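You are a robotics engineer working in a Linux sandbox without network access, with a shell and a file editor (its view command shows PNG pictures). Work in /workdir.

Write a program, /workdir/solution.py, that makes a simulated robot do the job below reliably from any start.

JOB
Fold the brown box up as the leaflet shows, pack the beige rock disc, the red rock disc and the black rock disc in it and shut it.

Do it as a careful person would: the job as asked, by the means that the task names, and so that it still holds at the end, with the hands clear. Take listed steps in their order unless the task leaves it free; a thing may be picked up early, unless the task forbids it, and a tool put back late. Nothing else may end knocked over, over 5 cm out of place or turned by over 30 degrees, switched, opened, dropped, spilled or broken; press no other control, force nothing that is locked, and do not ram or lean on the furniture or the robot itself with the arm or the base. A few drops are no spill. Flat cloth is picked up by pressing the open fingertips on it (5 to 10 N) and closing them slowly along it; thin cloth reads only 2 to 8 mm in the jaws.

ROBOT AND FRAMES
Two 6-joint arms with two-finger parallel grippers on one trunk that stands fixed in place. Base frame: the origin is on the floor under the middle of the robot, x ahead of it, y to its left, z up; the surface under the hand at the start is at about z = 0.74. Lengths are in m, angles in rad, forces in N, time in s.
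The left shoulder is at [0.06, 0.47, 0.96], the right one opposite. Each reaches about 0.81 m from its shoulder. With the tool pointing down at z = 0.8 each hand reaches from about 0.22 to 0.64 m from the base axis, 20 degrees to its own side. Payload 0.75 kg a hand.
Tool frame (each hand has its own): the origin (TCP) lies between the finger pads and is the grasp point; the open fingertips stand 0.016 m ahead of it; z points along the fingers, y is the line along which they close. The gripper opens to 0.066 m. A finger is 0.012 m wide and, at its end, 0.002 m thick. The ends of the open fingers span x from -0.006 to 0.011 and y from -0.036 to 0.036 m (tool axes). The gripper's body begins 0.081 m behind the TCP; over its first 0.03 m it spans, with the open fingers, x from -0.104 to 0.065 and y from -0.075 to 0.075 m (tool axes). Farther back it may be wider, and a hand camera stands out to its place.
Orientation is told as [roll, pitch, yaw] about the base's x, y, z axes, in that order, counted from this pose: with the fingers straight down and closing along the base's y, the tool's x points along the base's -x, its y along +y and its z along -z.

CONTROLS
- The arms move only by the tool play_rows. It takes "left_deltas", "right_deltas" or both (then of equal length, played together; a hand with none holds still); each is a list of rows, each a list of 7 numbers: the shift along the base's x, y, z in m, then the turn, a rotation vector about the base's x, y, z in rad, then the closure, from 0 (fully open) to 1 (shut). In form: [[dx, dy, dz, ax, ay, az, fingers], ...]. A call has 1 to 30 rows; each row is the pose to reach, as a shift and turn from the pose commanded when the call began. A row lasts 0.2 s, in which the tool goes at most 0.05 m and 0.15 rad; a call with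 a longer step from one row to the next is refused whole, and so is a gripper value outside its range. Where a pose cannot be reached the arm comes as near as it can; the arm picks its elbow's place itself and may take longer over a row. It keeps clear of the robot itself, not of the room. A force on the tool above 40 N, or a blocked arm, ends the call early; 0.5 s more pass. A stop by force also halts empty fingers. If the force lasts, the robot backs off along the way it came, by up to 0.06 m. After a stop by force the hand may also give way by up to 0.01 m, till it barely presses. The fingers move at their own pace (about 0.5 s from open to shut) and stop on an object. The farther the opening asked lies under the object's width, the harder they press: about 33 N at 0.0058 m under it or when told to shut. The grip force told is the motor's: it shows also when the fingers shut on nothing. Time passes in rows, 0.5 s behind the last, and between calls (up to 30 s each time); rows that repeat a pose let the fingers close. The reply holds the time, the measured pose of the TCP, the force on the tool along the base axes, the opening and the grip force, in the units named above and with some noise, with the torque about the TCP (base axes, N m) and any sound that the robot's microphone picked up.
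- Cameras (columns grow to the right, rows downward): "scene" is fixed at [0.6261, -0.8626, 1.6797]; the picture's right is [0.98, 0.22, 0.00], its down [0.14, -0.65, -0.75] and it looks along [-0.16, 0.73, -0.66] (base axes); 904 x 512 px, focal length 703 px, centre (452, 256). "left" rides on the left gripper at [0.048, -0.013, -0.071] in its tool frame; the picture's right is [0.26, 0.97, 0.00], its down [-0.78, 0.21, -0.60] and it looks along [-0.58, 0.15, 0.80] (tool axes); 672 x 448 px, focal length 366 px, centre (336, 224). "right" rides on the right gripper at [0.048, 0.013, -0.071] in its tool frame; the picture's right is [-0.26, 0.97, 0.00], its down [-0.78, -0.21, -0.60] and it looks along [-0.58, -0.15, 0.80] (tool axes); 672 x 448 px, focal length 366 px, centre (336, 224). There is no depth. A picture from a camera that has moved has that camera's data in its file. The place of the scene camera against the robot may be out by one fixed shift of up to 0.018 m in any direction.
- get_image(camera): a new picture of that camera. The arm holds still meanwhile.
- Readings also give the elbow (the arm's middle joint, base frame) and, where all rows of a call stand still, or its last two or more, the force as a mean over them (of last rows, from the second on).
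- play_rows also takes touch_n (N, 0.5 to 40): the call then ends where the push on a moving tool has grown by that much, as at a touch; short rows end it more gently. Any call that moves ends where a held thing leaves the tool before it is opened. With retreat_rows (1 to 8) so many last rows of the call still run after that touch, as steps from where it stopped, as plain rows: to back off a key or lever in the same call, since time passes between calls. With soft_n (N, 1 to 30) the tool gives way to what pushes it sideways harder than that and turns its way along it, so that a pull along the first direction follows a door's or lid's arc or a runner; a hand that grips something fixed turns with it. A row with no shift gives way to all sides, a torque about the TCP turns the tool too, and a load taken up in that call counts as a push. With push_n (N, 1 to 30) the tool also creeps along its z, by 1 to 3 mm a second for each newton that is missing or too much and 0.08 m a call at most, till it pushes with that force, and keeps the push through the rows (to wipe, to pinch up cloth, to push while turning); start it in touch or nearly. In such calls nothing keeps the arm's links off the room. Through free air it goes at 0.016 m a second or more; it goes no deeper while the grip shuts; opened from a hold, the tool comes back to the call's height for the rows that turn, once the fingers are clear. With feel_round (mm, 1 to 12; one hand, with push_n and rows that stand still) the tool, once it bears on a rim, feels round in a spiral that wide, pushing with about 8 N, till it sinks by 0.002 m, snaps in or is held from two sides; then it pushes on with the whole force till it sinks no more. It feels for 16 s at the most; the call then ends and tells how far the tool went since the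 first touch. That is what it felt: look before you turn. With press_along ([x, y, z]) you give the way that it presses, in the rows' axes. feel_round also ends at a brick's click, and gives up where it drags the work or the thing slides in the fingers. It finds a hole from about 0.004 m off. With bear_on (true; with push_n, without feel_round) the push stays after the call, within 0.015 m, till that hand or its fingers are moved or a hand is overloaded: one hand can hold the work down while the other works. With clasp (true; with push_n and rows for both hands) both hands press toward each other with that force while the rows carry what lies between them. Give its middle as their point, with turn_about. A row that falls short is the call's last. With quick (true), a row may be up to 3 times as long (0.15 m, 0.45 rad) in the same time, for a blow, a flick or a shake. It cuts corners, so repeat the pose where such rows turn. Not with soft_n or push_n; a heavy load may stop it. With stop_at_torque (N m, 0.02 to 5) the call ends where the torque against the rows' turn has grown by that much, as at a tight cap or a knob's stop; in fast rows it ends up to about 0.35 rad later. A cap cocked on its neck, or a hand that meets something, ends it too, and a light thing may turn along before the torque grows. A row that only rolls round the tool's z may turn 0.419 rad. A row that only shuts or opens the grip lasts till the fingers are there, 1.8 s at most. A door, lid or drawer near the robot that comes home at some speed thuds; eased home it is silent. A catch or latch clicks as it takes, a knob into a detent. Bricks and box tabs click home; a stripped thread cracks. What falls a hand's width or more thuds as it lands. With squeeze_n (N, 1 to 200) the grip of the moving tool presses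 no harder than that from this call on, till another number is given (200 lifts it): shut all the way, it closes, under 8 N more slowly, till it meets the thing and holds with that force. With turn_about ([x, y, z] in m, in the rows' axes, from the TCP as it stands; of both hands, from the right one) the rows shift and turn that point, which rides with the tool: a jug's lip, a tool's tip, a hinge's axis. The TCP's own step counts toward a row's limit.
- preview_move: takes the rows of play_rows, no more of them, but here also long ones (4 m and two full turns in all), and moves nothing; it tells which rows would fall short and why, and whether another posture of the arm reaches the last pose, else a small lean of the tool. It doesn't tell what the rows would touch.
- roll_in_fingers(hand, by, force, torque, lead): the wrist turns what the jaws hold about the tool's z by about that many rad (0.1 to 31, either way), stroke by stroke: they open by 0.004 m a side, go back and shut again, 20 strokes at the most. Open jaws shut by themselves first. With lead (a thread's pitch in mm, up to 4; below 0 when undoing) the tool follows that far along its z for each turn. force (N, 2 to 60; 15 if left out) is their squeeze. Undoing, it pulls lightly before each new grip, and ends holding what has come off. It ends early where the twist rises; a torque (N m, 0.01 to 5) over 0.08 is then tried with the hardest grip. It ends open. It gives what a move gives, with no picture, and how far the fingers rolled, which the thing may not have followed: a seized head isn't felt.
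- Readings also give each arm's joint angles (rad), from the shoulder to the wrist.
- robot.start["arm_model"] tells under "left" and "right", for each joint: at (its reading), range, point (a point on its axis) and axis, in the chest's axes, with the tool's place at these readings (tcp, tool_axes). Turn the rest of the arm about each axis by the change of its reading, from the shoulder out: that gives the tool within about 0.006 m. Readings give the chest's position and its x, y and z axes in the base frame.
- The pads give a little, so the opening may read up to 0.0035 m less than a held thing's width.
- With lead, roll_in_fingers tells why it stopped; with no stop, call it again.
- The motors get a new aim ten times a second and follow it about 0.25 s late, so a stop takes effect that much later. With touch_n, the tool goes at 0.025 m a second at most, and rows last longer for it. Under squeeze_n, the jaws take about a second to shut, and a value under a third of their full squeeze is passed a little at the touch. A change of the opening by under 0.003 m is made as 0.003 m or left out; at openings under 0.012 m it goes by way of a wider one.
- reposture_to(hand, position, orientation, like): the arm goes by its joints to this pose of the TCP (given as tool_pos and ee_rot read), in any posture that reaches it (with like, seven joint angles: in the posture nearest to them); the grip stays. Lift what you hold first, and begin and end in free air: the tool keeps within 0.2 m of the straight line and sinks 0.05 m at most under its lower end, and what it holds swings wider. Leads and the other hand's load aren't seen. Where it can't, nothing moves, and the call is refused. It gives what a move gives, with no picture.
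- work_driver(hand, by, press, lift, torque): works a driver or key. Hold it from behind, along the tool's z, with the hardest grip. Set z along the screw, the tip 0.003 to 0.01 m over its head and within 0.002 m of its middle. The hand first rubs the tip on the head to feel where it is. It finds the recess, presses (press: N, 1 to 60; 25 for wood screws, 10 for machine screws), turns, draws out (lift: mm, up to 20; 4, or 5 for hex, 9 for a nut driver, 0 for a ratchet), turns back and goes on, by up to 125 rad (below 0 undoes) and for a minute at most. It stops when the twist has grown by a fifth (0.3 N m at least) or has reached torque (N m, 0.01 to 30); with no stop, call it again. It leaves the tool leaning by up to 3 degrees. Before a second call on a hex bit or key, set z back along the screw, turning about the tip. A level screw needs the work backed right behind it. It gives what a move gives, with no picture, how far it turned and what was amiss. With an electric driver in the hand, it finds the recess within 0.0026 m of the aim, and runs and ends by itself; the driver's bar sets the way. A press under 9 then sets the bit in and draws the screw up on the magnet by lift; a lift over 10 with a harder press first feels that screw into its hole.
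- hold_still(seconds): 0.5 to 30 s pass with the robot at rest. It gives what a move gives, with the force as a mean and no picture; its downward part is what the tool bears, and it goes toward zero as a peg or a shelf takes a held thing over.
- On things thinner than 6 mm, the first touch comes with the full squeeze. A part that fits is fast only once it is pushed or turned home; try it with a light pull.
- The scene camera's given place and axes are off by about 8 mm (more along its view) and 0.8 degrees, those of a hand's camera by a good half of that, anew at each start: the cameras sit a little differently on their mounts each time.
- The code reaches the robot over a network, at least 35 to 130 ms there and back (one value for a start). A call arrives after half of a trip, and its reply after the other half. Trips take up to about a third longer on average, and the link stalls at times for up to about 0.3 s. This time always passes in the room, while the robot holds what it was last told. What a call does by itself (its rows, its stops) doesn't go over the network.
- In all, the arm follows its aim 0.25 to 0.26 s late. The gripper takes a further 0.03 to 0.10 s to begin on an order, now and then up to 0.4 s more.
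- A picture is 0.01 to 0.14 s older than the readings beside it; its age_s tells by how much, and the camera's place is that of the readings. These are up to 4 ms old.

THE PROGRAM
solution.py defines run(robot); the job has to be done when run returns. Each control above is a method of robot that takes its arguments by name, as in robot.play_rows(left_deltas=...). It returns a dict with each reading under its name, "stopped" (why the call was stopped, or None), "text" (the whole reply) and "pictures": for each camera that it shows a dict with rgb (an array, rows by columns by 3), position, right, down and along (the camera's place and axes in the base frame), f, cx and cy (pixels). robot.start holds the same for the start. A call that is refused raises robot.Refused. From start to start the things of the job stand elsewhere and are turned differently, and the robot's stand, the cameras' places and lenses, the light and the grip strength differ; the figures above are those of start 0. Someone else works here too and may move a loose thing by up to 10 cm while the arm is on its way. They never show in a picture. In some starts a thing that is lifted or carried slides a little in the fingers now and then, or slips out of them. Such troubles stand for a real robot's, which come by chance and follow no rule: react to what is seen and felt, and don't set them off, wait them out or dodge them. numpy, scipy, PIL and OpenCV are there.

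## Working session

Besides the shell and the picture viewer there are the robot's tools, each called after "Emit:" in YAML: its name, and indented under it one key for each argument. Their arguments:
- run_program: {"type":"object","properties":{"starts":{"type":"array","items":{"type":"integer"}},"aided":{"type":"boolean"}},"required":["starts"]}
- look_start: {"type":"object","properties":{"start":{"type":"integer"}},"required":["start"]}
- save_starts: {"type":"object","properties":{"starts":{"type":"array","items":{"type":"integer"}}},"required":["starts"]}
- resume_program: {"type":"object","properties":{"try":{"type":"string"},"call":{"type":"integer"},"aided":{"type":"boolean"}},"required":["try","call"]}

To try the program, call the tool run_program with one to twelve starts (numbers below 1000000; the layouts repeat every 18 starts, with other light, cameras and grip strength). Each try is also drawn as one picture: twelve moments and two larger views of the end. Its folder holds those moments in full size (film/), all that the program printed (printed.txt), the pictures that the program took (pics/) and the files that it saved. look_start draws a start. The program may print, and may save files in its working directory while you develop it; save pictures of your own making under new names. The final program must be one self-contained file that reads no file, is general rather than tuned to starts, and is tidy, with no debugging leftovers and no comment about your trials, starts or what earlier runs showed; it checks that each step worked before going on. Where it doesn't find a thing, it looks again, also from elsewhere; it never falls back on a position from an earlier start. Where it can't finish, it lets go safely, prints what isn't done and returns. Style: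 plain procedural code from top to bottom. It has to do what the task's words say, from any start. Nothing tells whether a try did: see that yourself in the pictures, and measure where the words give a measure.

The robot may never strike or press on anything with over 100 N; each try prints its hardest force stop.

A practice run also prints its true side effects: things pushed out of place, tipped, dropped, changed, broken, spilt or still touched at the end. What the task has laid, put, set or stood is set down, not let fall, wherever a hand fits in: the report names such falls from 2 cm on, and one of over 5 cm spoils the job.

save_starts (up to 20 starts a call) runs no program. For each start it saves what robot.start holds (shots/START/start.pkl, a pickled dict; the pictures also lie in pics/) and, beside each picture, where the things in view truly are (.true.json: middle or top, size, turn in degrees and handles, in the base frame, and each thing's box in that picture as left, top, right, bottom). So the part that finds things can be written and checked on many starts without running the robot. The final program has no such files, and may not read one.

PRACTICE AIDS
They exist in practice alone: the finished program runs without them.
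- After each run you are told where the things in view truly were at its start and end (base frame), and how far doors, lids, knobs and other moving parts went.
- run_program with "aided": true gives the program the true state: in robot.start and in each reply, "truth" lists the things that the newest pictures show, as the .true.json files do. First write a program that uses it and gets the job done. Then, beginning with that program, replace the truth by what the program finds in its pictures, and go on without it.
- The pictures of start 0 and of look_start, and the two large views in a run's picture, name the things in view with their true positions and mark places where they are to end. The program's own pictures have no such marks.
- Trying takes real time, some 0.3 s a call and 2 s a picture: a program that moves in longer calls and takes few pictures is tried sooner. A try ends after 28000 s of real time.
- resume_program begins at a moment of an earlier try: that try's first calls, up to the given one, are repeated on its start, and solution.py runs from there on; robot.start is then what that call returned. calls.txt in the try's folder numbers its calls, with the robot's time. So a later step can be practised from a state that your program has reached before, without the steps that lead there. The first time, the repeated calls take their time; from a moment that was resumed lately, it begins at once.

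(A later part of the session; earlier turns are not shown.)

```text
truly, at the start (base frame, m): brown box middle [0.294, 0.091, 0.741], turned -36.0 degrees; rock disc middle [0.619, -0.18, 0.753], turned 59.0 degrees; brown box inside top [0.295, 0.093, 0.743], turned -36.0 degrees; rock disc middle [0.542, -0.157, 0.753], turned 74.0 degrees; rock disc middle [0.465, -0.135, 0.753], turned 89.0 degrees; brown box back wall middle [0.343, 0.159, 0.741], turned to -0.0 degrees (shut 90.0, open 0.0); brown box lid middle [0.389, 0.222, 0.741], turned to -0.0 degrees (shut 90.0, open 0.0); brown box left back ear middle [0.247, 0.228, 0.741], turned to 0.0 degrees (shut 90.0, open 0.0); brown box right back ear middle [0.438, 0.089, 0.741], turned to 0.0 degrees (shut 90.0, open 0.0); brown box left side middle [0.198, 0.161, 0.741], turned to 0.0 degrees (shut 90.0, open 0.0); brown box right side middle [0.389, 0.022, 0.741], turned to 0.0 degrees (shut 90.0, open 0.0); brown box front wall middle [0.245, 0.024, 0.741], turned to -0.0 degrees (shut 90.0, open 0.0); brown box left lid wing middle [0.303, 0.287, 0.741], turned to 0.0 degrees (shut 90.0, open 0.0); brown box right lid wing middle [0.477, 0.16, 0.741], turned to 0.0 degrees (shut 90.0, open 0.0); brown box wall top middle [0.23, 0.004, 0.741], turned to -0.0 degrees (shut 90.0, open 0.0); brown box right front ear middle [0.339, -0.047, 0.741], turned to -0.0 degrees (shut 90.0, open 0.0)
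truly, at the end (base frame, m): brown box middle [0.32, 0.099, 0.741], turned -25.0 degrees; brown box inside top [0.321, 0.1, 0.743], turned -25.0 degrees; brown box back wall middle [0.347, 0.155, 0.763], turned to 87.2 degrees (shut 90.0, open 0.0); brown box left lid wing middle [0.239, 0.142, 0.766], turned to 89.6 degrees (shut 90.0, open 0.0); brown box lid middle [0.323, 0.105, 0.782], turned to 95.4 degrees (shut 90.0, open 0.0); brown box left side middle [0.233, 0.14, 0.763], turned to 90.0 degrees (shut 90.0, open 0.0); brown box wall top middle [0.296, 0.046, 0.784], turned to 92.8 degrees (shut 90.0, open 0.0); brown box right lid wing middle [0.406, 0.064, 0.766], turned to 88.4 degrees (shut 90.0, open 0.0); brown box left front ear middle [0.233, 0.075, 0.763], turned to 89.5 degrees (shut 90.0, open 0.0); disc tray middle [0.542, -0.157, 0.744], turned 74.0 degrees; brown box lid flap middle [0.299, 0.053, 0.762], turned to 84.1 degrees (shut 90.0, open 0.0); brown box right side middle [0.408, 0.058, 0.763], turned to 90.3 degrees (shut 90.0, open 0.0); brown box inner wall middle [0.297, 0.049, 0.763], turned to 86.2 degrees (shut 90.0, open 0.0); brown box front wall middle [0.294, 0.043, 0.763], turned to 89.3 degrees (shut 90.0, open 0.0)
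truly, parts that move: brown box back wall turns from 90 (shut) to 0 (open) degrees: -0 at the start, -0.4 to 90.2 on the way, 87.2 at the end; brown box lid turns from 90 (shut) to 0 (open) degrees: -0 at the start, -0 to 95.4 on the way, 95.4 at the end; brown box left back ear turns from 90 (shut) to 0 (open) degrees: 0 at the start, -52.5 to 152.7 on the way, 89.4 at the end; brown box right back ear turns from 90 (shut) to 0 (open) degrees: 0 at the start, -53.1 to 150.3 on the way, 89.4 at the end; brown box left side turns from 90 (shut) to 0 (open) degrees: 0 at the start, 0 to 154.6 on the way, 90 at the end; brown box right side turns from 90 (shut) to 0 (open) degrees: 0 at the start, 0 to 155.3 on the way, 90.3 at the end; brown box front wall turns from 90 (shut) to 0 (open) degrees: -0 at the start, -1.3 to 91 on the way, 89.3 at the end; brown box left lid wing turns from 90 (shut) to 0 (open) degrees: 0 at the start, -1.3 to 166.3 on the way, 89.6 at the end
The box is folded, packed and shut.

start 424: the program ran to its end; ended at 993 s after 488 calls; force stops 0; side effects: none; picture: runs/142_start424/film.png
truly, at the start (base frame, m): brown box middle [0.32, 0.101, 0.741], turned -53.0 degrees; rock disc middle [0.485, -0.111, 0.753], turned -156.0 degrees; brown box inside top [0.321, 0.102, 0.743], turned -53.0 degrees; rock disc middle [0.535, -0.174, 0.753], turned -141.0 degrees; rock disc middle [0.585, -0.236, 0.753], turned -126.0 degrees; brown box back wall middle [0.386, 0.151, 0.741], turned to -0.0 degrees (shut 90.0, open 0.0); brown box front wall middle [0.253, 0.051, 0.741], turned to -0.0 degrees (shut 90.0, open 0.0); brown box left side middle [0.249, 0.196, 0.741], turned to 0.0 degrees (shut 90.0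, open 0.0); brown box right side middle [0.391, 0.007, 0.741], turned to 0.0 degrees (shut 90.0, open 0.0); brown box wall top middle [0.233, 0.036, 0.741], turned to -0.0 degrees (shut 90.0, open 0.0); brown box left back ear middle [0.315, 0.245, 0.741], turned to 0.0 degrees (shut 90.0, open 0.0); brown box right back ear middle [0.456, 0.057, 0.741], turned to 0.0 degrees (shut 90.0, open 0.0); brown box lid middle [0.449, 0.198, 0.741], turned to -0.0 degrees (shut 90.0, open 0.0); brown box inner wall middle [0.214, 0.022, 0.741], turned to 0.0 degrees (shut 90.0, open 0.0); brown box left front ear middle [0.18, 0.145, 0.741], turned to -0.0 degrees (shut 90.0, open 0.0); brown box right front ear middle [0.322, -0.044, 0.741], turned to -0.0 degrees (shut 90.0, open 0.0)
truly, at the end (base frame, m): brown box inside top [0.323, 0.097, 0.743], turned -25.0 degrees; brown box back wall middle [0.349, 0.153, 0.763], turned to 87.1 degrees (shut 90.0, open 0.0); brown box left lid wing middle [0.241, 0.14, 0.767], turned to 88.3 degrees (shut 90.0, open 0.0); brown box lid middle [0.326, 0.102, 0.783], turned to 94.5 degrees (shut 90.0, open 0.0); brown box left side middle [0.236, 0.137, 0.763], turned to 90.7 degrees (shut 90.0, open 0.0); disc tray middle [0.536, -0.173, 0.744], turned -141.0 degrees; brown box wall top middle [0.297, 0.043, 0.784], turned to 93.4 degrees (shut 90.0, open 0.0); brown box left front ear middle [0.235, 0.073, 0.763], turned to 89.6 degrees (shut 90.0, open 0.0); brown box right lid wing middle [0.408, 0.061, 0.767], turned to 89.9 degrees (shut 90.0, open 0.0); brown box lid flap middle [0.301, 0.05, 0.764], turned to 85.0 degrees (shut 90.0, open 0.0); brown box right side middle [0.41, 0.055, 0.763], turned to 89.7 degrees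 (shut 90.0, open 0.0); brown box inner wall middle [0.299, 0.046, 0.763], turned to 85.6 degrees (shut 90.0, open 0.0); brown box front wall middle [0.296, 0.04, 0.763], turned to 89.3 degrees (shut 90.0, open 0.0)
truly, parts that move: brown box back wall turns from 90 (shut) to 0 (open) degrees: -0 at the start, -0.4 to 90.6 on the way, 87.1 at the end; brown box front wall turns from 90 (shut) to 0 (open) degrees: -0 at the start, -2.8 to 91 on the way, 89.3 at the end; brown box left side turns from 90 (shut) to 0 (open) degrees: 0 at the start, 0 to 155.7 on the way, 90.7 at the end; brown box right side turns from 90 (shut) to 0 (open) degrees: 0 at the start, 0 to 152.3 on the way, 89.7 at the end; brown box wall top turns from 90 (shut) to 0 (open) degrees: -0 at the start, -0.2 to 98.8 on the way, 93.4 at the end; brown box left back ear turns from 90 (shut) to 0 (open) degrees: 0 at the start, -56.2 to 152.3 on the way, 89.4 at the end; brown box right back ear turns from 90 (shut) to 0 (open) degrees: 0 at the start, -42.8 to 150.4 on the way, 89.3 at the end; brown box lid turns from 90 (shut) to 0 (open) degrees: -0 at the start, -0 to 94.5 on the way, 94.5 at the end
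The box is folded, packed and shut.

start 425: the program ran to its end; ended at 951 s after 453 calls; force stops 0; side effects: none; picture: runs/142_start425/film.png
truly, at the start (base frame, m): brown box middle [0.364, 0.066, 0.741], turned -52.0 degrees; rock disc middle [0.675, -0.243, 0.753], turned 28.0 degrees; brown box inside top [0.366, 0.067, 0.743], turned -52.0 degrees; rock disc middle [0.62, -0.184, 0.753], turned 43.0 degrees; rock disc middle [0.565, -0.126, 0.753], turned 58.0 degrees; brown box right front ear middle [0.369, -0.08, 0.741], turned to -0.0 degrees (shut 90.0, open 0.0); brown box front wall middle [0.298, 0.015, 0.741], turned to -0.0 degrees (shut 90.0, open 0.0); brown box left side middle [0.292, 0.159, 0.741], turned to 0.0 degrees (shut 90.0, open 0.0); brown box back wall middle [0.43, 0.117, 0.741], turned to -0.0 degrees (shut 90.0, open 0.0); brown box wall top middle [0.279, 0.0, 0.741], turned to -0.0 degrees (shut 90.0, open 0.0); brown box left front ear middle [0.224, 0.107, 0.741], turned to -0.0 degrees (shut 90.0, open 0.0); brown box left back ear middle [0.357, 0.21, 0.741], turned to 0.0 degrees (shut 90.0, open 0.0); brown box inner wall middle [0.259, -0.015, 0.741], turned to 0.0 degrees (shut 90.0, open 0.0); brown box right side middle [0.437, -0.027, 0.741], turned to 0.0 degrees (shut 90.0, open 0.0); brown box lid middle [0.492, 0.165, 0.741], turned to -0.0 degrees (shut 90.0, open 0.0); brown box right back ear middle [0.502, 0.023, 0.741], turned to 0.0 degrees (shut 90.0, open 0.0)
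truly, at the end (base frame, m): brown box inside top [0.319, 0.101, 0.743], turned -23.0 degrees; brown box back wall middle [0.343, 0.157, 0.763], turned to 87.1 degrees (shut 90.0, open 0.0); brown box left lid wing middle [0.236, 0.14, 0.767], turned to 90.5 degrees (shut 90.0, open 0.0); brown box lid middle [0.321, 0.106, 0.783], turned to 94.1 degrees (shut 90.0, open 0.0); brown box left side middle [0.23, 0.137, 0.763], turned to 90.6 degrees (shut 90.0, open 0.0); disc box leaflet middle [0.672, 0.39, 0.873], turned -51.0 degrees; brown box right lid wing middle [0.405, 0.068, 0.767], turned to 90.6 degrees (shut 90.0, open 0.0); brown box wall top middle [0.295, 0.046, 0.785], turned to 90.3 degrees (shut 90.0, open 0.0); brown box left front ear middle [0.232, 0.073, 0.763], turned to 89.6 degrees (shut 90.0, open 0.0); brown box lid flap middle [0.299, 0.053, 0.765], turned to 85.4 degrees (shut 90.0, open 0.0); brown box right side middle [0.407, 0.062, 0.763], turned to 89.7 degrees (shut 90.0, open 0.0); brown box inner wall middle [0.297, 0.049, 0.763], turned to 88.8 degrees (shut 90.0, open 0.0)
truly, parts that move: brown box right front ear turns from 90 (shut) to 0 (open) degrees: -0 at the start, -57.5 to 137.6 on the way, 89.6 at the end; brown box front wall turns from 90 (shut) to 0 (open) degrees: -0 at the start, -2.1 to 90.8 on the way, 89.3 at the end; brown box left side turns from 90 (shut) to 0 (open) degrees: 0 at the start, 0 to 157.1 on the way, 90.6 at the end; brown box back wall turns from 90 (shut) to 0 (open) degrees: -0 at the start, -0.4 to 90.6 on the way, 87.1 at the end; brown box wall top turns from 90 (shut) to 0 (open) degrees: -0 at the start, -0.1 to 98.4 on the way, 90.3 at the end; brown box left front ear turns from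 90 (shut) to 0 (open) degrees: -0 at the start, -60.7 to 147.8 on the way, 89.6 at the end; brown box left back ear turns from 90 (shut) to 0 (open) degrees: 0 at the start, -61.2 to 151.2 on the way, 89.4 at the end; brown box inner wall turns from 90 (shut) to 0 (open) degrees: 0 at the start, 0 to 109.6 on the way, 88.8 at the end
Trouble while finding the blank: the views of the blank do not agree
The box is folded, packed and shut.

start 426: the program ran to its end; ended at 340 s after 207 calls; force stops 6, the hardest at 53 N; side effects: none; picture: runs/142_start426/film.png
truly, at the start (base frame, m): brown box middle [0.314, 0.094, 0.741], turned -55.0 degrees; rock disc middle [0.495, -0.156, 0.753], turned -60.0 degrees; brown box inside top [0.315, 0.095, 0.743], turned -55.0 degrees; rock disc middle [0.552, -0.099, 0.753], turned -45.0 degrees; rock disc middle [0.608, -0.043, 0.753], turned -30.0 degrees; disc tray middle [0.552, -0.099, 0.744], turned -45.0 degrees; brown box right front ear middle [0.313, -0.052, 0.741], turned to -0.0 degrees (shut 90.0, open 0.0); brown box right side middle [0.383, -0.002, 0.741], turned to 0.0 degrees (shut 90.0, open 0.0); brown box back wall middle [0.382, 0.142, 0.741], turned to -0.0 degrees (shut 90.0, open 0.0); brown box left back ear middle [0.313, 0.238, 0.741], turned to 0.0 degrees (shut 90.0, open 0.0); brown box left side middle [0.245, 0.19, 0.741], turned to 0.0 degrees (shut 90.0, open 0.0); brown box lid middle [0.445, 0.188, 0.741], turned to -0.0 degrees (shut 90.0, open 0.0); brown box right back ear middle [0.45, 0.046, 0.741], turned to 0.0 degrees (shut 90.0, open 0.0); brown box front wall middle [0.246, 0.046, 0.741], turned to -0.0 degrees (shut 90.0, open 0.0); brown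 box left lid wing middle [0.385, 0.277, 0.741], turned to 0.0 degrees (shut 90.0, open 0.0); brown box left front ear middle [0.176, 0.141, 0.741], turned to -0.0 degrees (shut 90.0, open 0.0)
truly, at the end (base frame, m): brown box middle [0.357, 0.093, 0.742], turned -55.0 degrees; rock disc middle [0.495, -0.156, 0.753], turned -60.0 degrees; brown box inside top [0.359, 0.094, 0.743], turned -55.0 degrees; rock disc middle [0.552, -0.099, 0.753], turned -45.0 degrees; rock disc middle [0.608, -0.043, 0.753], turned -30.0 degrees; brown box left lid wing middle [0.43, 0.276, 0.742], turned to 0.0 degrees (shut 90.0, open 0.0); brown box left back ear middle [0.358, 0.237, 0.742], turned to 0.3 degrees (shut 90.0, open 0.0); brown box left side middle [0.29, 0.19, 0.742], turned to -0.0 degrees (shut 90.0, open 0.0); brown box lid middle [0.489, 0.186, 0.742], turned to 0.0 degrees (shut 90.0, open 0.0); brown box back wall middle [0.425, 0.141, 0.742], turned to -0.0 degrees (shut 90.0, open 0.0); brown box lid flap middle [0.55, 0.228, 0.742], turned to -0.0 degrees (shut 90.0, open 0.0); brown box left front ear middle [0.22, 0.142, 0.742], turned to 0.2 degrees (shut 90.0, open 0.0); disc box leaflet middle [0.7, 0.345, 0.873], turned -45.0 degrees
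truly, parts that move: brown box right front ear turns from 90 (shut) to 0 (open) degrees: -0 at the start, -0 to -0 on the way, 0 at the end; brown box right side turns from 90 (shut) to 0 (open) degrees: 0 at the start, 0 to 0 on the way, -0 at the end; brown box back wall turns from 90 (shut) to 0 (open) degrees: -0 at the start, -0 to -0 on the way, -0 at the end; brown box left back ear turns from 90 (shut) to 0 (open) degrees: 0 at the start, 0 to 0.3 on the way, 0.3 at the end; brown box left side turns from 90 (shut) to 0 (open) degrees: 0 at the start, -0.1 to 0.5 on the way, -0 at the end; brown box lid turns from 90 (shut) to 0 (open) degrees: -0 at the start, -0 to -0 on the way, 0 at the end; brown box right back ear turns from 90 (shut) to 0 (open) degrees: 0 at the start, 0 to 0 on the way, 0 at the end; brown box front wall turns from 90 (shut) to 0 (open) degrees: -0 at the start, -0.1 to -0 on the way, -0 at the end
Trouble while folding the sides: stopped in row 6 (left hand): the force on the tool passed its limit at 45 N (the readings are from after the stop); the commanded pose is now the measured one
Trouble while folding the sides: stopped in row 2 (left hand): the force on the tool passed its limit at 53 N (the readings are from after the stop); the commanded pose is now the measured one
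Trouble while folding the sides: stopped in row 2 (left hand): the force on the tool passed its limit at 48 N (the readings are from after the stop); the commanded pose is now the measured one
Trouble while folding the sides: stopped in row 2 (left hand): the force on the tool passed its limit at 43 N (the readings are from after the stop); the commanded pose is now the measured one
Trouble while folding the sides: stopped in row 5 (left hand): the force on the tool passed its limit at 48 N (the readings are from after the stop); the commanded pose is now the measured one
Trouble while folding the sides: stopped in row 2 (left hand): the force on the tool passed its limit at 50 N (the readings are from after the stop); the commanded pose is now the measured one
Not done: folding the sides, folding the ears, folding the front wall, folding the back wall, folding the wings and the flap, packing the discs, shutting the box

start 427: the program ran to its end; ended at 892 s after 430 calls; force stops 0; side effects: none; picture: runs/142_start427/film.png
truly, at the start (base frame, m): brown box middle [0.374, 0.08, 0.741], turned -28.0 degrees; rock disc middle [0.608, -0.094, 0.753], turned 174.0 degrees; brown box inside top [0.375, 0.081, 0.743], turned -28.0 degrees; rock disc middle [0.62, -0.173, 0.753], turned -171.0 degrees; rock disc middle [0.632, -0.252, 0.753], turned -156.0 degrees; brown box left side middle [0.27, 0.136, 0.741], turned to 0.0 degrees (shut 90.0, open 0.0); brown box front wall middle [0.334, 0.007, 0.741], turned to -0.0 degrees (shut 90.0, open 0.0); brown box back wall middle [0.413, 0.153, 0.741], turned to -0.0 degrees (shut 90.0, open 0.0); brown box wall top middle [0.323, -0.015, 0.741], turned to -0.0 degrees (shut 90.0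, open 0.0); brown box inner wall middle [0.311, -0.037, 0.741], turned to -0.0 degrees (shut 90.0, open 0.0); brown box left front ear middle [0.23, 0.061, 0.741], turned to -0.0 degrees (shut 90.0, open 0.0); brown box left back ear middle [0.309, 0.209, 0.741], turned to 0.0 degrees (shut 90.0, open 0.0); brown box right front ear middle [0.437, -0.051, 0.741], turned to -0.0 degrees (shut 90.0, open 0.0); brown box right side middle [0.478, 0.024, 0.741], turned to 0.0 degrees (shut 90.0, open 0.0); brown box lid middle [0.45, 0.222, 0.741], turned to -0.0 degrees (shut 90.0, open 0.0); brown box right back ear middle [0.517, 0.097, 0.741], turned to 0.0 degrees (shut 90.0, open 0.0)
truly, at the end (base frame, m): brown box middle [0.323, 0.098, 0.741], turned -23.0 degrees; brown box inside top [0.324, 0.099, 0.743], turned -23.0 degrees; brown box back wall middle [0.348, 0.155, 0.763], turned to 87.2 degrees (shut 90.0, open 0.0); brown box left lid wing middle [0.241, 0.139, 0.766], turned to 90.7 degrees (shut 90.0, open 0.0); brown box lid middle [0.326, 0.104, 0.782], turned to 95.0 degrees (shut 90.0, open 0.0); brown box left side middle [0.235, 0.136, 0.763], turned to 90.9 degrees (shut 90.0, open 0.0); brown box wall top middle [0.3, 0.044, 0.784], turned to 92.3 degrees (shut 90.0, open 0.0); brown box right lid wing middle [0.41, 0.066, 0.766], turned to 89.3 degrees (shut 90.0, open 0.0); brown box left front ear middle [0.237, 0.072, 0.763], turned to 89.6 degrees (shut 90.0, open 0.0); brown box right side middle [0.412, 0.059, 0.763], turned to 89.7 degrees (shut 90.0, open 0.0); brown box lid flap middle [0.303, 0.052, 0.763], turned to 84.5 degrees (shut 90.0, open 0.0); brown box inner wall middle [0.301, 0.048, 0.763], turned to 86.8 degrees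 (shut 90.0, open 0.0); brown box front wall middle [0.298, 0.041, 0.763], turned to 89.3 degrees (shut 90.0, open 0.0)
truly, parts that move: brown box left side turns from 90 (shut) to 0 (open) degrees: 0 at the start, 0 to 152.3 on the way, 90.9 at the end; brown box front wall turns from 90 (shut) to 0 (open) degrees: -0 at the start, -1.8 to 90.8 on the way, 89.3 at the end; brown box back wall turns from 90 (shut) to 0 (open) degrees: -0 at the start, -0.3 to 90.1 on the way, 87.2 at the end; brown box wall top turns from 90 (shut) to 0 (open) degrees: -0 at the start, -0.2 to 98.6 on the way, 92.3 at the end; brown box inner wall turns from 90 (shut) to 0 (open) degrees: -0 at the start, -0 to 109.5 on the way, 86.8 at the end; brown box left front ear turns from 90 (shut) to 0 (open) degrees: -0 at the start, -43.6 to 148.1 on the way, 89.6 at the end; brown box left back ear turns from 90 (shut) to 0 (open) degrees: 0 at the start, -44.1 to 152.4 on the way, 89.4 at the end; brown box right front ear turns from 90 (shut) to 0 (open) degrees: -0 at the start, -37.8 to 141.6 on the way, 89.6 at the end
The box is folded, packed and shut.

start 428: the program ran to its end; ended at 965 s after 471 calls; force stops 0; side effects: none; picture: runs/142_start428/film.png
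truly, at the start (base frame, m): brown box middle [0.313, 0.075, 0.741], turned -62.0 degrees; rock disc middle [0.487, -0.065, 0.753], turned -168.0 degrees; brown box inside top [0.314, 0.076, 0.743], turned -62.0 degrees; rock disc middle [0.524, -0.136, 0.753], turned -153.0 degrees; rock disc middle [0.56, -0.207, 0.753], turned -138.0 degrees; brown box back wall middle [0.386, 0.114, 0.741], turned to -0.0 degrees (shut 90.0, open 0.0); brown box left back ear middle [0.33, 0.218, 0.741], turned to 0.0 degrees (shut 90.0, open 0.0); brown box left side middle [0.257, 0.179, 0.741], turned to 0.0 degrees (shut 90.0, open 0.0); brown box right front ear middle [0.294, -0.069, 0.741], turned to -0.0 degrees (shut 90.0, open 0.0); brown box lid middle [0.455, 0.151, 0.741], turned to -0.0 degrees (shut 90.0, open 0.0); brown box right side middle [0.369, -0.029, 0.741], turned to 0.0 degrees (shut 90.0, open 0.0); brown box left lid wing middle [0.407, 0.248, 0.741], turned to 0.0 degrees (shut 90.0, open 0.0); brown box front wall middle [0.24, 0.036, 0.741], turned to -0.0 degrees (shut 90.0, open 0.0); brown box left front ear middle [0.182, 0.139, 0.741], turned to -0.0 degrees (shut 90.0, open 0.0); brown box wall top middle [0.218, 0.024, 0.741], turned to -0.0 degrees (shut 90.0, open 0.0); brown box right back ear middle [0.441, 0.01, 0.741], turned to 0.0 degrees (shut 90.0, open 0.0)
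truly, at the end (base frame, m): brown box middle [0.317, 0.1, 0.741], turned -23.0 degrees; brown box inside top [0.317, 0.101, 0.743], turned -23.0 degrees; brown box back wall middle [0.341, 0.157, 0.763], turned to 87.3 degrees (shut 90.0, open 0.0); brown box lid middle [0.32, 0.106, 0.782], turned to 95.5 degrees (shut 90.0, open 0.0); brown box left lid wing middle [0.234, 0.14, 0.766], turned to 91.4 degrees (shut 90.0, open 0.0); brown box left side middle [0.228, 0.137, 0.763], turned to 89.7 degrees (shut 90.0, open 0.0); disc box leaflet middle [0.656, 0.424, 0.873], turned -52.0 degrees; brown box right lid wing middle [0.404, 0.069, 0.766], turned to 90.0 degrees (shut 90.0, open 0.0); brown box wall top middle [0.294, 0.046, 0.784], turned to 91.8 degrees (shut 90.0, open 0.0); brown box left front ear middle [0.23, 0.073, 0.763], turned to 89.5 degrees (shut 90.0, open 0.0); brown box right side middle [0.406, 0.062, 0.763], turned to 89.7 degrees (shut 90.0, open 0.0); brown box lid flap middle [0.298, 0.053, 0.762], turned to 83.9 degrees (shut 90.0, open 0.0); disc tray middle [0.525, -0.138, 0.744], turned -153.0 degrees; brown box inner wall middle [0.296, 0.049, 0.763], turned to 87.2 degrees (shut 90.0, open 0.0); brown box front wall middle [0.293, 0.043, 0.763], turned to 89.3 degrees (shut 90.0, open 0.0)
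truly, parts that move: brown box back wall turns from 90 (shut) to 0 (open) degrees: -0 at the start, -0.4 to 88.5 on the way, 87.3 at the end; brown box left back ear turns from 90 (shut) to 0 (open) degrees: 0 at the start, -27.2 to 152.6 on the way, 89.3 at the end; brown box left side turns from 90 (shut) to 0 (open) degrees: 0 at the start, 0 to 147.4 on the way, 89.7 at the end; brown box right front ear turns from 90 (shut) to 0 (open) degrees: -0 at the start, -50.6 to 143.1 on the way, 89.5 at the end; brown box lid turns from 90 (shut) to 0 (open) degrees: -0 at the start, -0.1 to 95.5 on the way, 95.5 at the end; brown box right side turns from 90 (shut) to 0 (open) degrees: 0 at the start, 0 to 154.7 on the way, 89.7 at the end; brown box left lid wing turns from 90 (shut) to 0 (open) degrees: 0 at the start, -0.7 to 172 on the way, 91.4 at the end; brown box front wall turns from 90 (shut) to 0 (open) degrees: -0 at the start, -2.1 to 91 on the way, 89.3 at the end
The box is folded, packed and shut.

start 429: the program ran to its end; ended at 875 s after 414 calls; force stops 0; side effects: none; picture: runs/142_start429/film.png
truly, at the start (base frame, m): brown box middle [0.329, 0.18, 0.741], turned -47.0 degrees; rock disc middle [0.538, -0.204, 0.753], turned 10.0 degrees; brown box inside top [0.33, 0.181, 0.743], turned -47.0 degrees; rock disc middle [0.503, -0.132, 0.753], turned 25.0 degrees; rock disc middle [0.469, -0.059, 0.753], turned 40.0 degrees; brown box back wall middle [0.389, 0.238, 0.741], turned to -0.0 degrees (shut 90.0, open 0.0); brown box right side middle [0.41, 0.095, 0.741], turned to 0.0 degrees (shut 90.0, open 0.0); brown box right back ear middle [0.47, 0.152, 0.741], turned to 0.0 degrees (shut 90.0,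 open 0.0); brown box front wall middle [0.268, 0.123, 0.741], turned to -0.0 degrees (shut 90.0, open 0.0); brown box lid middle [0.446, 0.291, 0.741], turned to -0.0 degrees (shut 90.0, open 0.0); brown box wall top middle [0.25, 0.106, 0.741], turned to -0.0 degrees (shut 90.0, open 0.0); brown box right front ear middle [0.348, 0.036, 0.741], turned to -0.0 degrees (shut 90.0, open 0.0); brown box right lid wing middle [0.522, 0.215, 0.741], turned to 0.0 degrees (shut 90.0, open 0.0); brown box left side middle [0.247, 0.266, 0.741], turned to 0.0 degrees (shut 90.0, open 0.0); brown box left back ear middle [0.308, 0.323, 0.741], turned to 0.0 degrees (shut 90.0, open 0.0); brown box inner wall middle [0.232, 0.089, 0.741], turned to 0.0 degrees (shut 90.0, open 0.0)
truly, at the end (base frame, m): brown box inside top [0.317, 0.102, 0.743], turned -25.0 degrees; brown box back wall middle [0.343, 0.157, 0.763], turned to 87.2 degrees (shut 90.0, open 0.0); brown box left lid wing middle [0.236, 0.145, 0.766], turned to 89.8 degrees (shut 90.0, open 0.0); brown box lid middle [0.32, 0.107, 0.782], turned to 95.0 degrees (shut 90.0, open 0.0); brown box left side middle [0.23, 0.142, 0.763], turned to 90.7 degrees (shut 90.0, open 0.0); disc box leaflet middle [0.675, 0.469, 0.873], turned -35.0 degrees; brown box wall top middle [0.292, 0.048, 0.785], turned to 86.5 degrees (shut 90.0, open 0.0); disc tray middle [0.503, -0.132, 0.744], turned 26.0 degrees; brown box right lid wing middle [0.402, 0.066, 0.766], turned to 89.2 degrees (shut 90.0, open 0.0); brown box left front ear middle [0.229, 0.077, 0.763], turned to 89.6 degrees (shut 90.0, open 0.0); brown box lid flap middle [0.295, 0.055, 0.763], turned to 84.5 degrees (shut 90.0, open 0.0); brown box right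 side middle [0.404, 0.06, 0.763], turned to 89.8 degrees (shut 90.0, open 0.0); brown box inner wall middle [0.293, 0.051, 0.764], turned to 92.5 degrees (shut 90.0, open 0.0); brown box front wall middle [0.29, 0.045, 0.763], turned to 89.3 degrees (shut 90.0, open 0.0)
truly, parts that move: brown box back wall turns from 90 (shut) to 0 (open) degrees: -0 at the start, -0.4 to 89.4 on the way, 87.2 at the end; brown box right side turns from 90 (shut) to 0 (open) degrees: 0 at the start, 0 to 153.7 on the way, 89.8 at the end; brown box right back ear turns from 90 (shut) to 0 (open) degrees: 0 at the start, -47.7 to 149.5 on the way, 89.3 at the end; brown box front wall turns from 90 (shut) to 0 (open) degrees: -0 at the start, -1.6 to 90.9 on the way, 89.3 at the end; brown box lid turns from 90 (shut) to 0 (open) degrees: -0 at the start, -0 to 95 on the way, 95 at the end; brown box wall top turns from 90 (shut) to 0 (open) degrees: -0 at the start, -0.2 to 97.3 on the way, 86.5 at the end; brown box right front ear turns from 90 (shut) to 0 (open) degrees: -0 at the start, -47.3 to 140.6 on the way, 89.5 at the end; brown box right lid wing turns from 90 (shut) to 0 (open) degrees: 0 at the start, -0.2 to 118.1 on the way, 89.2 at the end
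The box is folded, packed and shut.

start 430: the program ran to its end; ended at 1343 s after 604 calls; force stops 4, the hardest at 51 N; side effects: none; picture: runs/142_start430/film.png
truly, at the start (base frame, m): brown box middle [0.324, 0.105, 0.741], turned -54.0 degrees; rock disc middle [0.413, -0.121, 0.753], turned -152.0 degrees; brown box inside top [0.325, 0.106, 0.743], turned -54.0 degrees; rock disc middle [0.467, -0.179, 0.753], turned -137.0 degrees; rock disc middle [0.521, -0.238, 0.753], turned -122.0 degrees; disc tray middle [0.467, -0.179, 0.744], turned -137.0 degrees; brown box right front ear middle [0.324, -0.041, 0.741], turned to -0.0 degrees (shut 90.0, open 0.0); brown box front wall middle [0.257, 0.056, 0.741], turned to -0.0 degrees (shut 90.0, open 0.0); brown box wall top middle [0.236, 0.041, 0.741], turned to -0.0 degrees (shut 90.0, open 0.0); brown box inner wall middle [0.217, 0.027, 0.741], turned to 0.0 degrees (shut 90.0, open 0.0); brown box right side middle [0.393, 0.009, 0.741], turned to 0.0 degrees (shut 90.0, open 0.0); brown box left front ear middle [0.186, 0.15, 0.741], turned to -0.0 degrees (shut 90.0, open 0.0); brown box left side middle [0.255, 0.201, 0.741], turned to 0.0 degrees (shut 90.0, open 0.0); brown box back wall middle [0.391, 0.154, 0.741], turned to -0.0 degrees (shut 90.0, open 0.0); brown box right back ear middle [0.46, 0.058, 0.741], turned to 0.0 degrees (shut 90.0, open 0.0); brown box left back ear middle [0.322, 0.249, 0.741], turned to 0.0 degrees (shut 90.0, open 0.0)
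truly, at the end (base frame, m): brown box middle [0.334, 0.09, 0.741], turned -23.0 degrees; rock disc middle [0.292, 0.13, 0.752], turned -131.0 degrees; brown box inside top [0.335, 0.091, 0.743], turned -23.0 degrees; rock disc middle [0.389, 0.076, 0.752], turned -107.0 degrees; rock disc middle [0.335, 0.097, 0.752], turned -83.0 degrees; brown box lid flap middle [0.357, 0.146, 0.901], turned to -2.6 degrees (shut 90.0, open 0.0); brown box left lid wing middle [0.272, 0.181, 0.828], turned to 88.4 degrees (shut 90.0, open 0.0); brown box lid middle [0.364, 0.16, 0.829], turned to 53.9 degrees (shut 90.0, open 0.0); brown box left back ear middle [0.291, 0.172, 0.763], turned to 87.3 degrees (shut 90.0, open 0.0); brown box back wall middle [0.363, 0.159, 0.758], turned to 49.2 degrees (shut 90.0, open 0.0); brown box right lid wing middle [0.443, 0.11, 0.828], turned to 87.6 degrees (shut 90.0, open 0.0); brown box left side middle [0.245, 0.127, 0.763], turned to 90.8 degrees (shut 90.0, open 0.0); disc tray middle [0.467, -0.179, 0.744], turned -137.0 degrees; brown box right back ear middle [0.422, 0.115, 0.763], turned to 91.9 degrees (shut 90.0, open 0.0); brown box left front ear middle [0.248, 0.062, 0.763], turned to 89.6 degrees (shut 90.0, open 0.0); brown box wall top middle [0.311, 0.036, 0.785], turned to 90.6 degrees (shut 90.0, open 0.0)
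truly, parts that move: brown box right front ear turns from 90 (shut) to 0 (open) degrees: -0 at the start, -65.5 to 143.3 on the way, 89.5 at the end; brown box front wall turns from 90 (shut) to 0 (open) degrees: -0 at the start, -5.8 to 91 on the way, 89.3 at the end; brown box wall top turns from 90 (shut) to 0 (open) degrees: -0 at the start, -1.8 to 98.8 on the way, 90.6 at the end; brown box inner wall turns from 90 (shut) to 0 (open) degrees: 0 at the start, -1.1 to 109.7 on the way, 88.5 at the end; brown box right side turns from 90 (shut) to 0 (open) degrees: 0 at the start, 0 to 159.4 on the way, 90.8 at the end; brown box left front ear turns from 90 (shut) to 0 (open) degrees: -0 at the start, -55.4 to 148.9 on the way, 89.6 at the end; brown box left side turns from 90 (shut) to 0 (open) degrees: 0 at the start, 0 to 155.5 on the way, 90.8 at the end; brown box back wall turns from 90 (shut) to 0 (open) degrees: -0 at the start, -0.2 to 90.6 on the way, 49.2 at the end
Trouble while shutting the box: the lid did not stay shut
Trouble while shutting the box: the lid did not stay shut
Trouble while shutting the box: stopped in row 15 (left hand): the force on the tool passed its limit at 46 N (the readings are from after the stop); the commanded pose is now the measured one
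Trouble while shutting the box: stopped in row 16 (left hand): the force on the tool passed its limit at 46 N (the readings are from after the stop); the commanded pose is now the measured one
Trouble while shutting the box: stopped in row 17 (left hand): the force on the tool passed its limit at 50 N (the readings are from after the stop); the commanded pose is now the measured one
Trouble while shutting the box: stopped in row 17 (left hand): the force on the tool passed its limit at 51 N (the readings are from after the stop); the commanded pose is now the measured one
Not done: shutting the box

start 431: the program ran to its end; ended at 919 s after 437 calls; force stops 0; side effects: none; picture: runs/142_start431/film.png
truly, at the start (base frame, m): brown box middle [0.323, 0.096, 0.741], turned -53.0 degrees; rock disc middle [0.495, -0.156, 0.753], turned -60.0 degrees; brown box inside top [0.325, 0.097, 0.743], turned -53.0 degrees; rock disc middle [0.552, -0.099, 0.753], turned -45.0 degrees; rock disc middle [0.608, -0.043, 0.753], turned -30.0 degrees; brown box right front ear middle [0.327, -0.049, 0.741], turned to -0.0 degrees (shut 90.0, open 0.0); brown box back wall middle [0.39, 0.147, 0.741], turned to -0.0 degrees (shut 90.0, open 0.0); brown box front wall middle [0.257, 0.046, 0.741], turned to -0.0 degrees (shut 90.0, open 0.0); brown box right side middle [0.395, 0.002, 0.741], turned to 0.0 degrees (shut 90.0, open 0.0); brown box wall top middle [0.237, 0.031, 0.741], turned to -0.0 degrees (shut 90.0, open 0.0); brown box right back ear middle [0.461, 0.053, 0.741], turned to 0.0 degrees (shut 90.0, open 0.0); brown box left side middle [0.252, 0.19, 0.741], turned to 0.0 degrees (shut 90.0, open 0.0); brown box left back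 ear middle [0.318, 0.24, 0.741], turned to 0.0 degrees (shut 90.0, open 0.0); disc tray middle [0.552, -0.099, 0.744], turned -45.0 degrees; brown box lid middle [0.452, 0.194, 0.741], turned to -0.0 degrees (shut 90.0, open 0.0); brown box inner wall middle [0.218, 0.016, 0.741], turned to 0.0 degrees (shut 90.0, open 0.0)
truly, at the end (base frame, m): brown box middle [0.316, 0.093, 0.741], turned -24.0 degrees; brown box inside top [0.317, 0.095, 0.743], turned -24.0 degrees; brown box back wall middle [0.342, 0.151, 0.763], turned to 87.2 degrees (shut 90.0, open 0.0); brown box left lid wing middle [0.235, 0.136, 0.766], turned to 92.0 degrees (shut 90.0, open 0.0); brown box lid middle [0.319, 0.1, 0.782], turned to 95.4 degrees (shut 90.0, open 0.0); brown box left side middle [0.228, 0.133, 0.763], turned to 90.6 degrees (shut 90.0, open 0.0); brown box wall top middle [0.292, 0.04, 0.785], turned to 87.9 degrees (shut 90.0, open 0.0); brown box right lid wing middle [0.402, 0.06, 0.766], turned to 90.2 degrees (shut 90.0, open 0.0); brown box left front ear middle [0.229, 0.069, 0.763], turned to 89.6 degrees (shut 90.0, open 0.0); brown box right side middle [0.404, 0.054, 0.763], turned to 89.7 degrees (shut 90.0, open 0.0); brown box lid flap middle [0.296, 0.048, 0.762], turned to 84.2 degrees (shut 90.0, open 0.0); disc box leaflet middle [0.712, 0.37, 0.873], turned -35.0 degrees; brown box inner wall middle [0.294, 0.044, 0.764], turned to 91.2 degrees (shut 90.0, open 0.0); brown box front wall middle [0.291, 0.037, 0.763], turned to 89.3 degrees (shut 90.0, open 0.0)
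truly, parts that move: brown box right front ear turns from 90 (shut) to 0 (open) degrees: -0 at the start, -46.9 to 142.3 on the way, 89.5 at the end; brown box back wall turns from 90 (shut) to 0 (open) degrees: -0 at the start, -0.2 to 88.6 on the way, 87.2 at the end; brown box front wall turns from 90 (shut) to 0 (open) degrees: -0 at the start, -1.9 to 90.6 on the way, 89.3 at the end; brown box right side turns from 90 (shut) to 0 (open) degrees: 0 at the start, 0 to 153.6 on the way, 89.7 at the end; brown box wall top turns from 90 (shut) to 0 (open) degrees: -0 at the start, -0.2 to 98.3 on the way, 87.9 at the end; brown box right back ear turns from 90 (shut) to 0 (open) degrees: 0 at the start, -47.4 to 148.7 on the way, 89.3 at the end; brown box left side turns from 90 (shut) to 0 (open) degrees: 0 at the start, 0 to 155.7 on the way, 90.6 at the end; brown box left back ear turns from 90 (shut) to 0 (open) degrees: 0 at the start, -56 to 151.1 on the way, 89.4 at the end
The box is folded, packed and shut.
```

```bash
cd /workdir; ls runs/142_start420/pics/*.png | sed 's/.*\///; s/.png//' | tr '\n' ' ' | tail -c 1500; echo; cat src/3_sight.py | sed -n 1,75p
```

```text
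ne 235_left 247_scene 248_left 260_scene 261_left 266_scene 267_left 269_scene 270_left 282_scene 283_left 290_scene 291_left 302_scene 303_left 307_scene 308_left 310_scene 311_left 312_scene 318_scene 319_left 330_scene 331_left 339_scene 340_left 356_scene 357_left 365_scene 366_left 367_scene 392_scene 393_left 397_scene 398_left 400_scene 401_left 402_scene 403_left 404_scene 411_scene 412_left 414_scene 415_left 416_scene 433_scene 434_left 441_scene 442_left 450_scene 451_left 454_scene 455_left 456_scene 458_right 463_scene 464_left 477_scene 478_left 479_scene 481_right 482_scene 484_right 489_scene 490_left 494_scene 496_right 497_scene 499_right 501_scene 503_right 505_scene 507_right 509_scene 511_right 513_scene 515_right 517_scene 519_right 524_scene 525_left 526_scene 528_right 529_scene 531_right 532_scene 534_right 536_scene 538_right 540_scene 542_right 544_scene 546_right 548_scene 550_right 552_scene 554_right 559_scene 560_left 561_scene 563_right 564_scene 566_right 567_scene 569_right 571_scene 573_right 575_scene 577_right 579_scene 581_right 583_scene 585_right 587_scene 589_right 594_scene 595_left 596_scene 598_right 599_scene 601_right 602_scene 604_right 606_scene 608_right 610_scene 612_right 614_scene 616_right 618_scene 620_right 622_scene 624_right 629_scene 630_left 631_scene 633_right 634_scene 636_right 637_scene 639_right 641_scene 643_right 645_scene 647_right 649_scene 651_right 653_scene 655_right 657_scene 659_right 664_scene 665_left 
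# ---------------------------------------------------------------- seeing the box

def make_edges(step=4.):
    """Points on the cut edges: panel, place, outward normal and direction on the flat blank."""
    rows = []
    for index, (name, (_, _, _, outline)) in enumerate(PANELS.items()):
        others = [p[3].astype('f4') for other, p in PANELS.items() if other != name]
        for ring in [outline] + (SLOTS if name == 'base' else []):
            for a, b in zip(ring, np.roll(ring, -1, 0)):
                n, d = int(np.linalg.norm(b - a) / step), unit(b - a)
                for u in (np.arange(n) + 0.5) / n if n > 1 else []:
                    p, normal = a + (b - a) * u, np.array([d[1], -d[0]])
                    hinge = any(cv2.pointPolygonTest(o, tuple(p + 0.7 * normal), False) >= 0 for o in others)
                    rows.append(np.r_[index, p, 0, normal, 0, d, 0, not hinge])
    return np.array(rows)


def make_raster():
    """Which panel covers each square mm of the flat blank."""
    raster = np.full((2 * RASTER_CENTRE,) * 2, 255, np.uint8)
    for index, (_, _, _, outline) in enumerate(PANELS.values()):
        cv2.fillPoly(raster, [np.round(outline + RASTER_CENTRE).astype('i4')], index)
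    return raster


RASTER_CENTRE = 260
EDGES, RASTER = make_edges(), make_raster()


def table_colour(pic, maps):
    """The colour of the table for a picture's camera. It is the greenest wide surface in front of the robot."""
    red, warm, bright = (from_above(pic, m)[60:175, 75:225] for m in maps)
    lit, known = (warm > 0) & (bright > 70), S['green'].get(pic['name'], [9, 0, 1])
    if lit.sum() > 300:
        green = lit & (red < np.percentile(red[lit], 10) + 0.04)
        colour = [np.median(m[green]) for m in (red, warm, bright)]
        if colour[0] - known[0] < (0.04 if green.sum() > 0.2 * (bright > 0).sum() else -0.05):
            S['green'][pic['name']] = known = colour
    return known


def prepared(shot, name):
    """Adds colour maps, measured against the green table so that light and colour cast drop out."""
    pic = dict(shot, name=name, told=(np.array(shot['position'], float),
                                      Rotation.from_matrix(np.array([shot['right'], shot['down'], shot['along']]).T).as_matrix()))
    rgb = cv2.GaussianBlur(shot['rgb'].astype('f4'), (0, 0), 0.7) + 6
    red, warm, bright = np.log(rgb[..., 0] / rgb[..., 1]), np.log(rgb[..., 1] / rgb[..., 2]), rgb.mean(2)
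    red0, warm0, bright0 = table_colour(pic, (red, warm, bright))
    red, warm, bright = red - red0, warm - warm0, bright / bright0
    table = (red - 0.5 * warm < 0.085) & (red < 0.12) & (warm > -0.1) & (bright > 0.3)
    card = (red > 0.2) & (red + warm > 0.3) & (bright > 0.25)
    slope = np.hypot(*np.gradient(np.log(bright)))
    ridge = cv2.GaussianBlur(slope, (0, 0), 0.6 if name == 'scene' else 1.5)
    return dict(pic, red=red, warm=warm, bright=bright, table=table.astype('f4'), card=card.astype('f4'),
                ridge=ridge / (ridge + 0.05))


def camera(pic, calibration=None):
    """True position and axes of a picture's camera."""
    x = S['calibration'][pic['name']] if calibration is None else calibration
    if pic['name'] == 'scene':
        return pic['told'][0] + x[:3], from_rotvec(x[3:]) @ pic['told'][1]
    p0, R0 = forward(pic['name'], pic['joints'])[:2]
    p, R = forward(pic['name'], pic['joints'] + x[:6])[:2]
    return p + R @ (R0.T @ (pic['told'][0] - p0) + x[6:9]), R @ from_rotvec(x[9:]) @ R0.T @ pic['told'][1]


def project(pic, cam, points):
    Q = (points - cam[0]) @ cam[1]
    return Q[..., :2] / np.maximum(Q[..., 2:], 0.01) * pic['f'] + [pic['cx'] - 0.5, pic['cy'] - 0.5]


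def sample(image, pixels):
    pixels = pixels.astype('f4').reshape(len(pixels), -1, 2)
    return cv2.remap(image, pixels[..., 0], pixels[..., 1], cv2.INTER_LINEAR)
```

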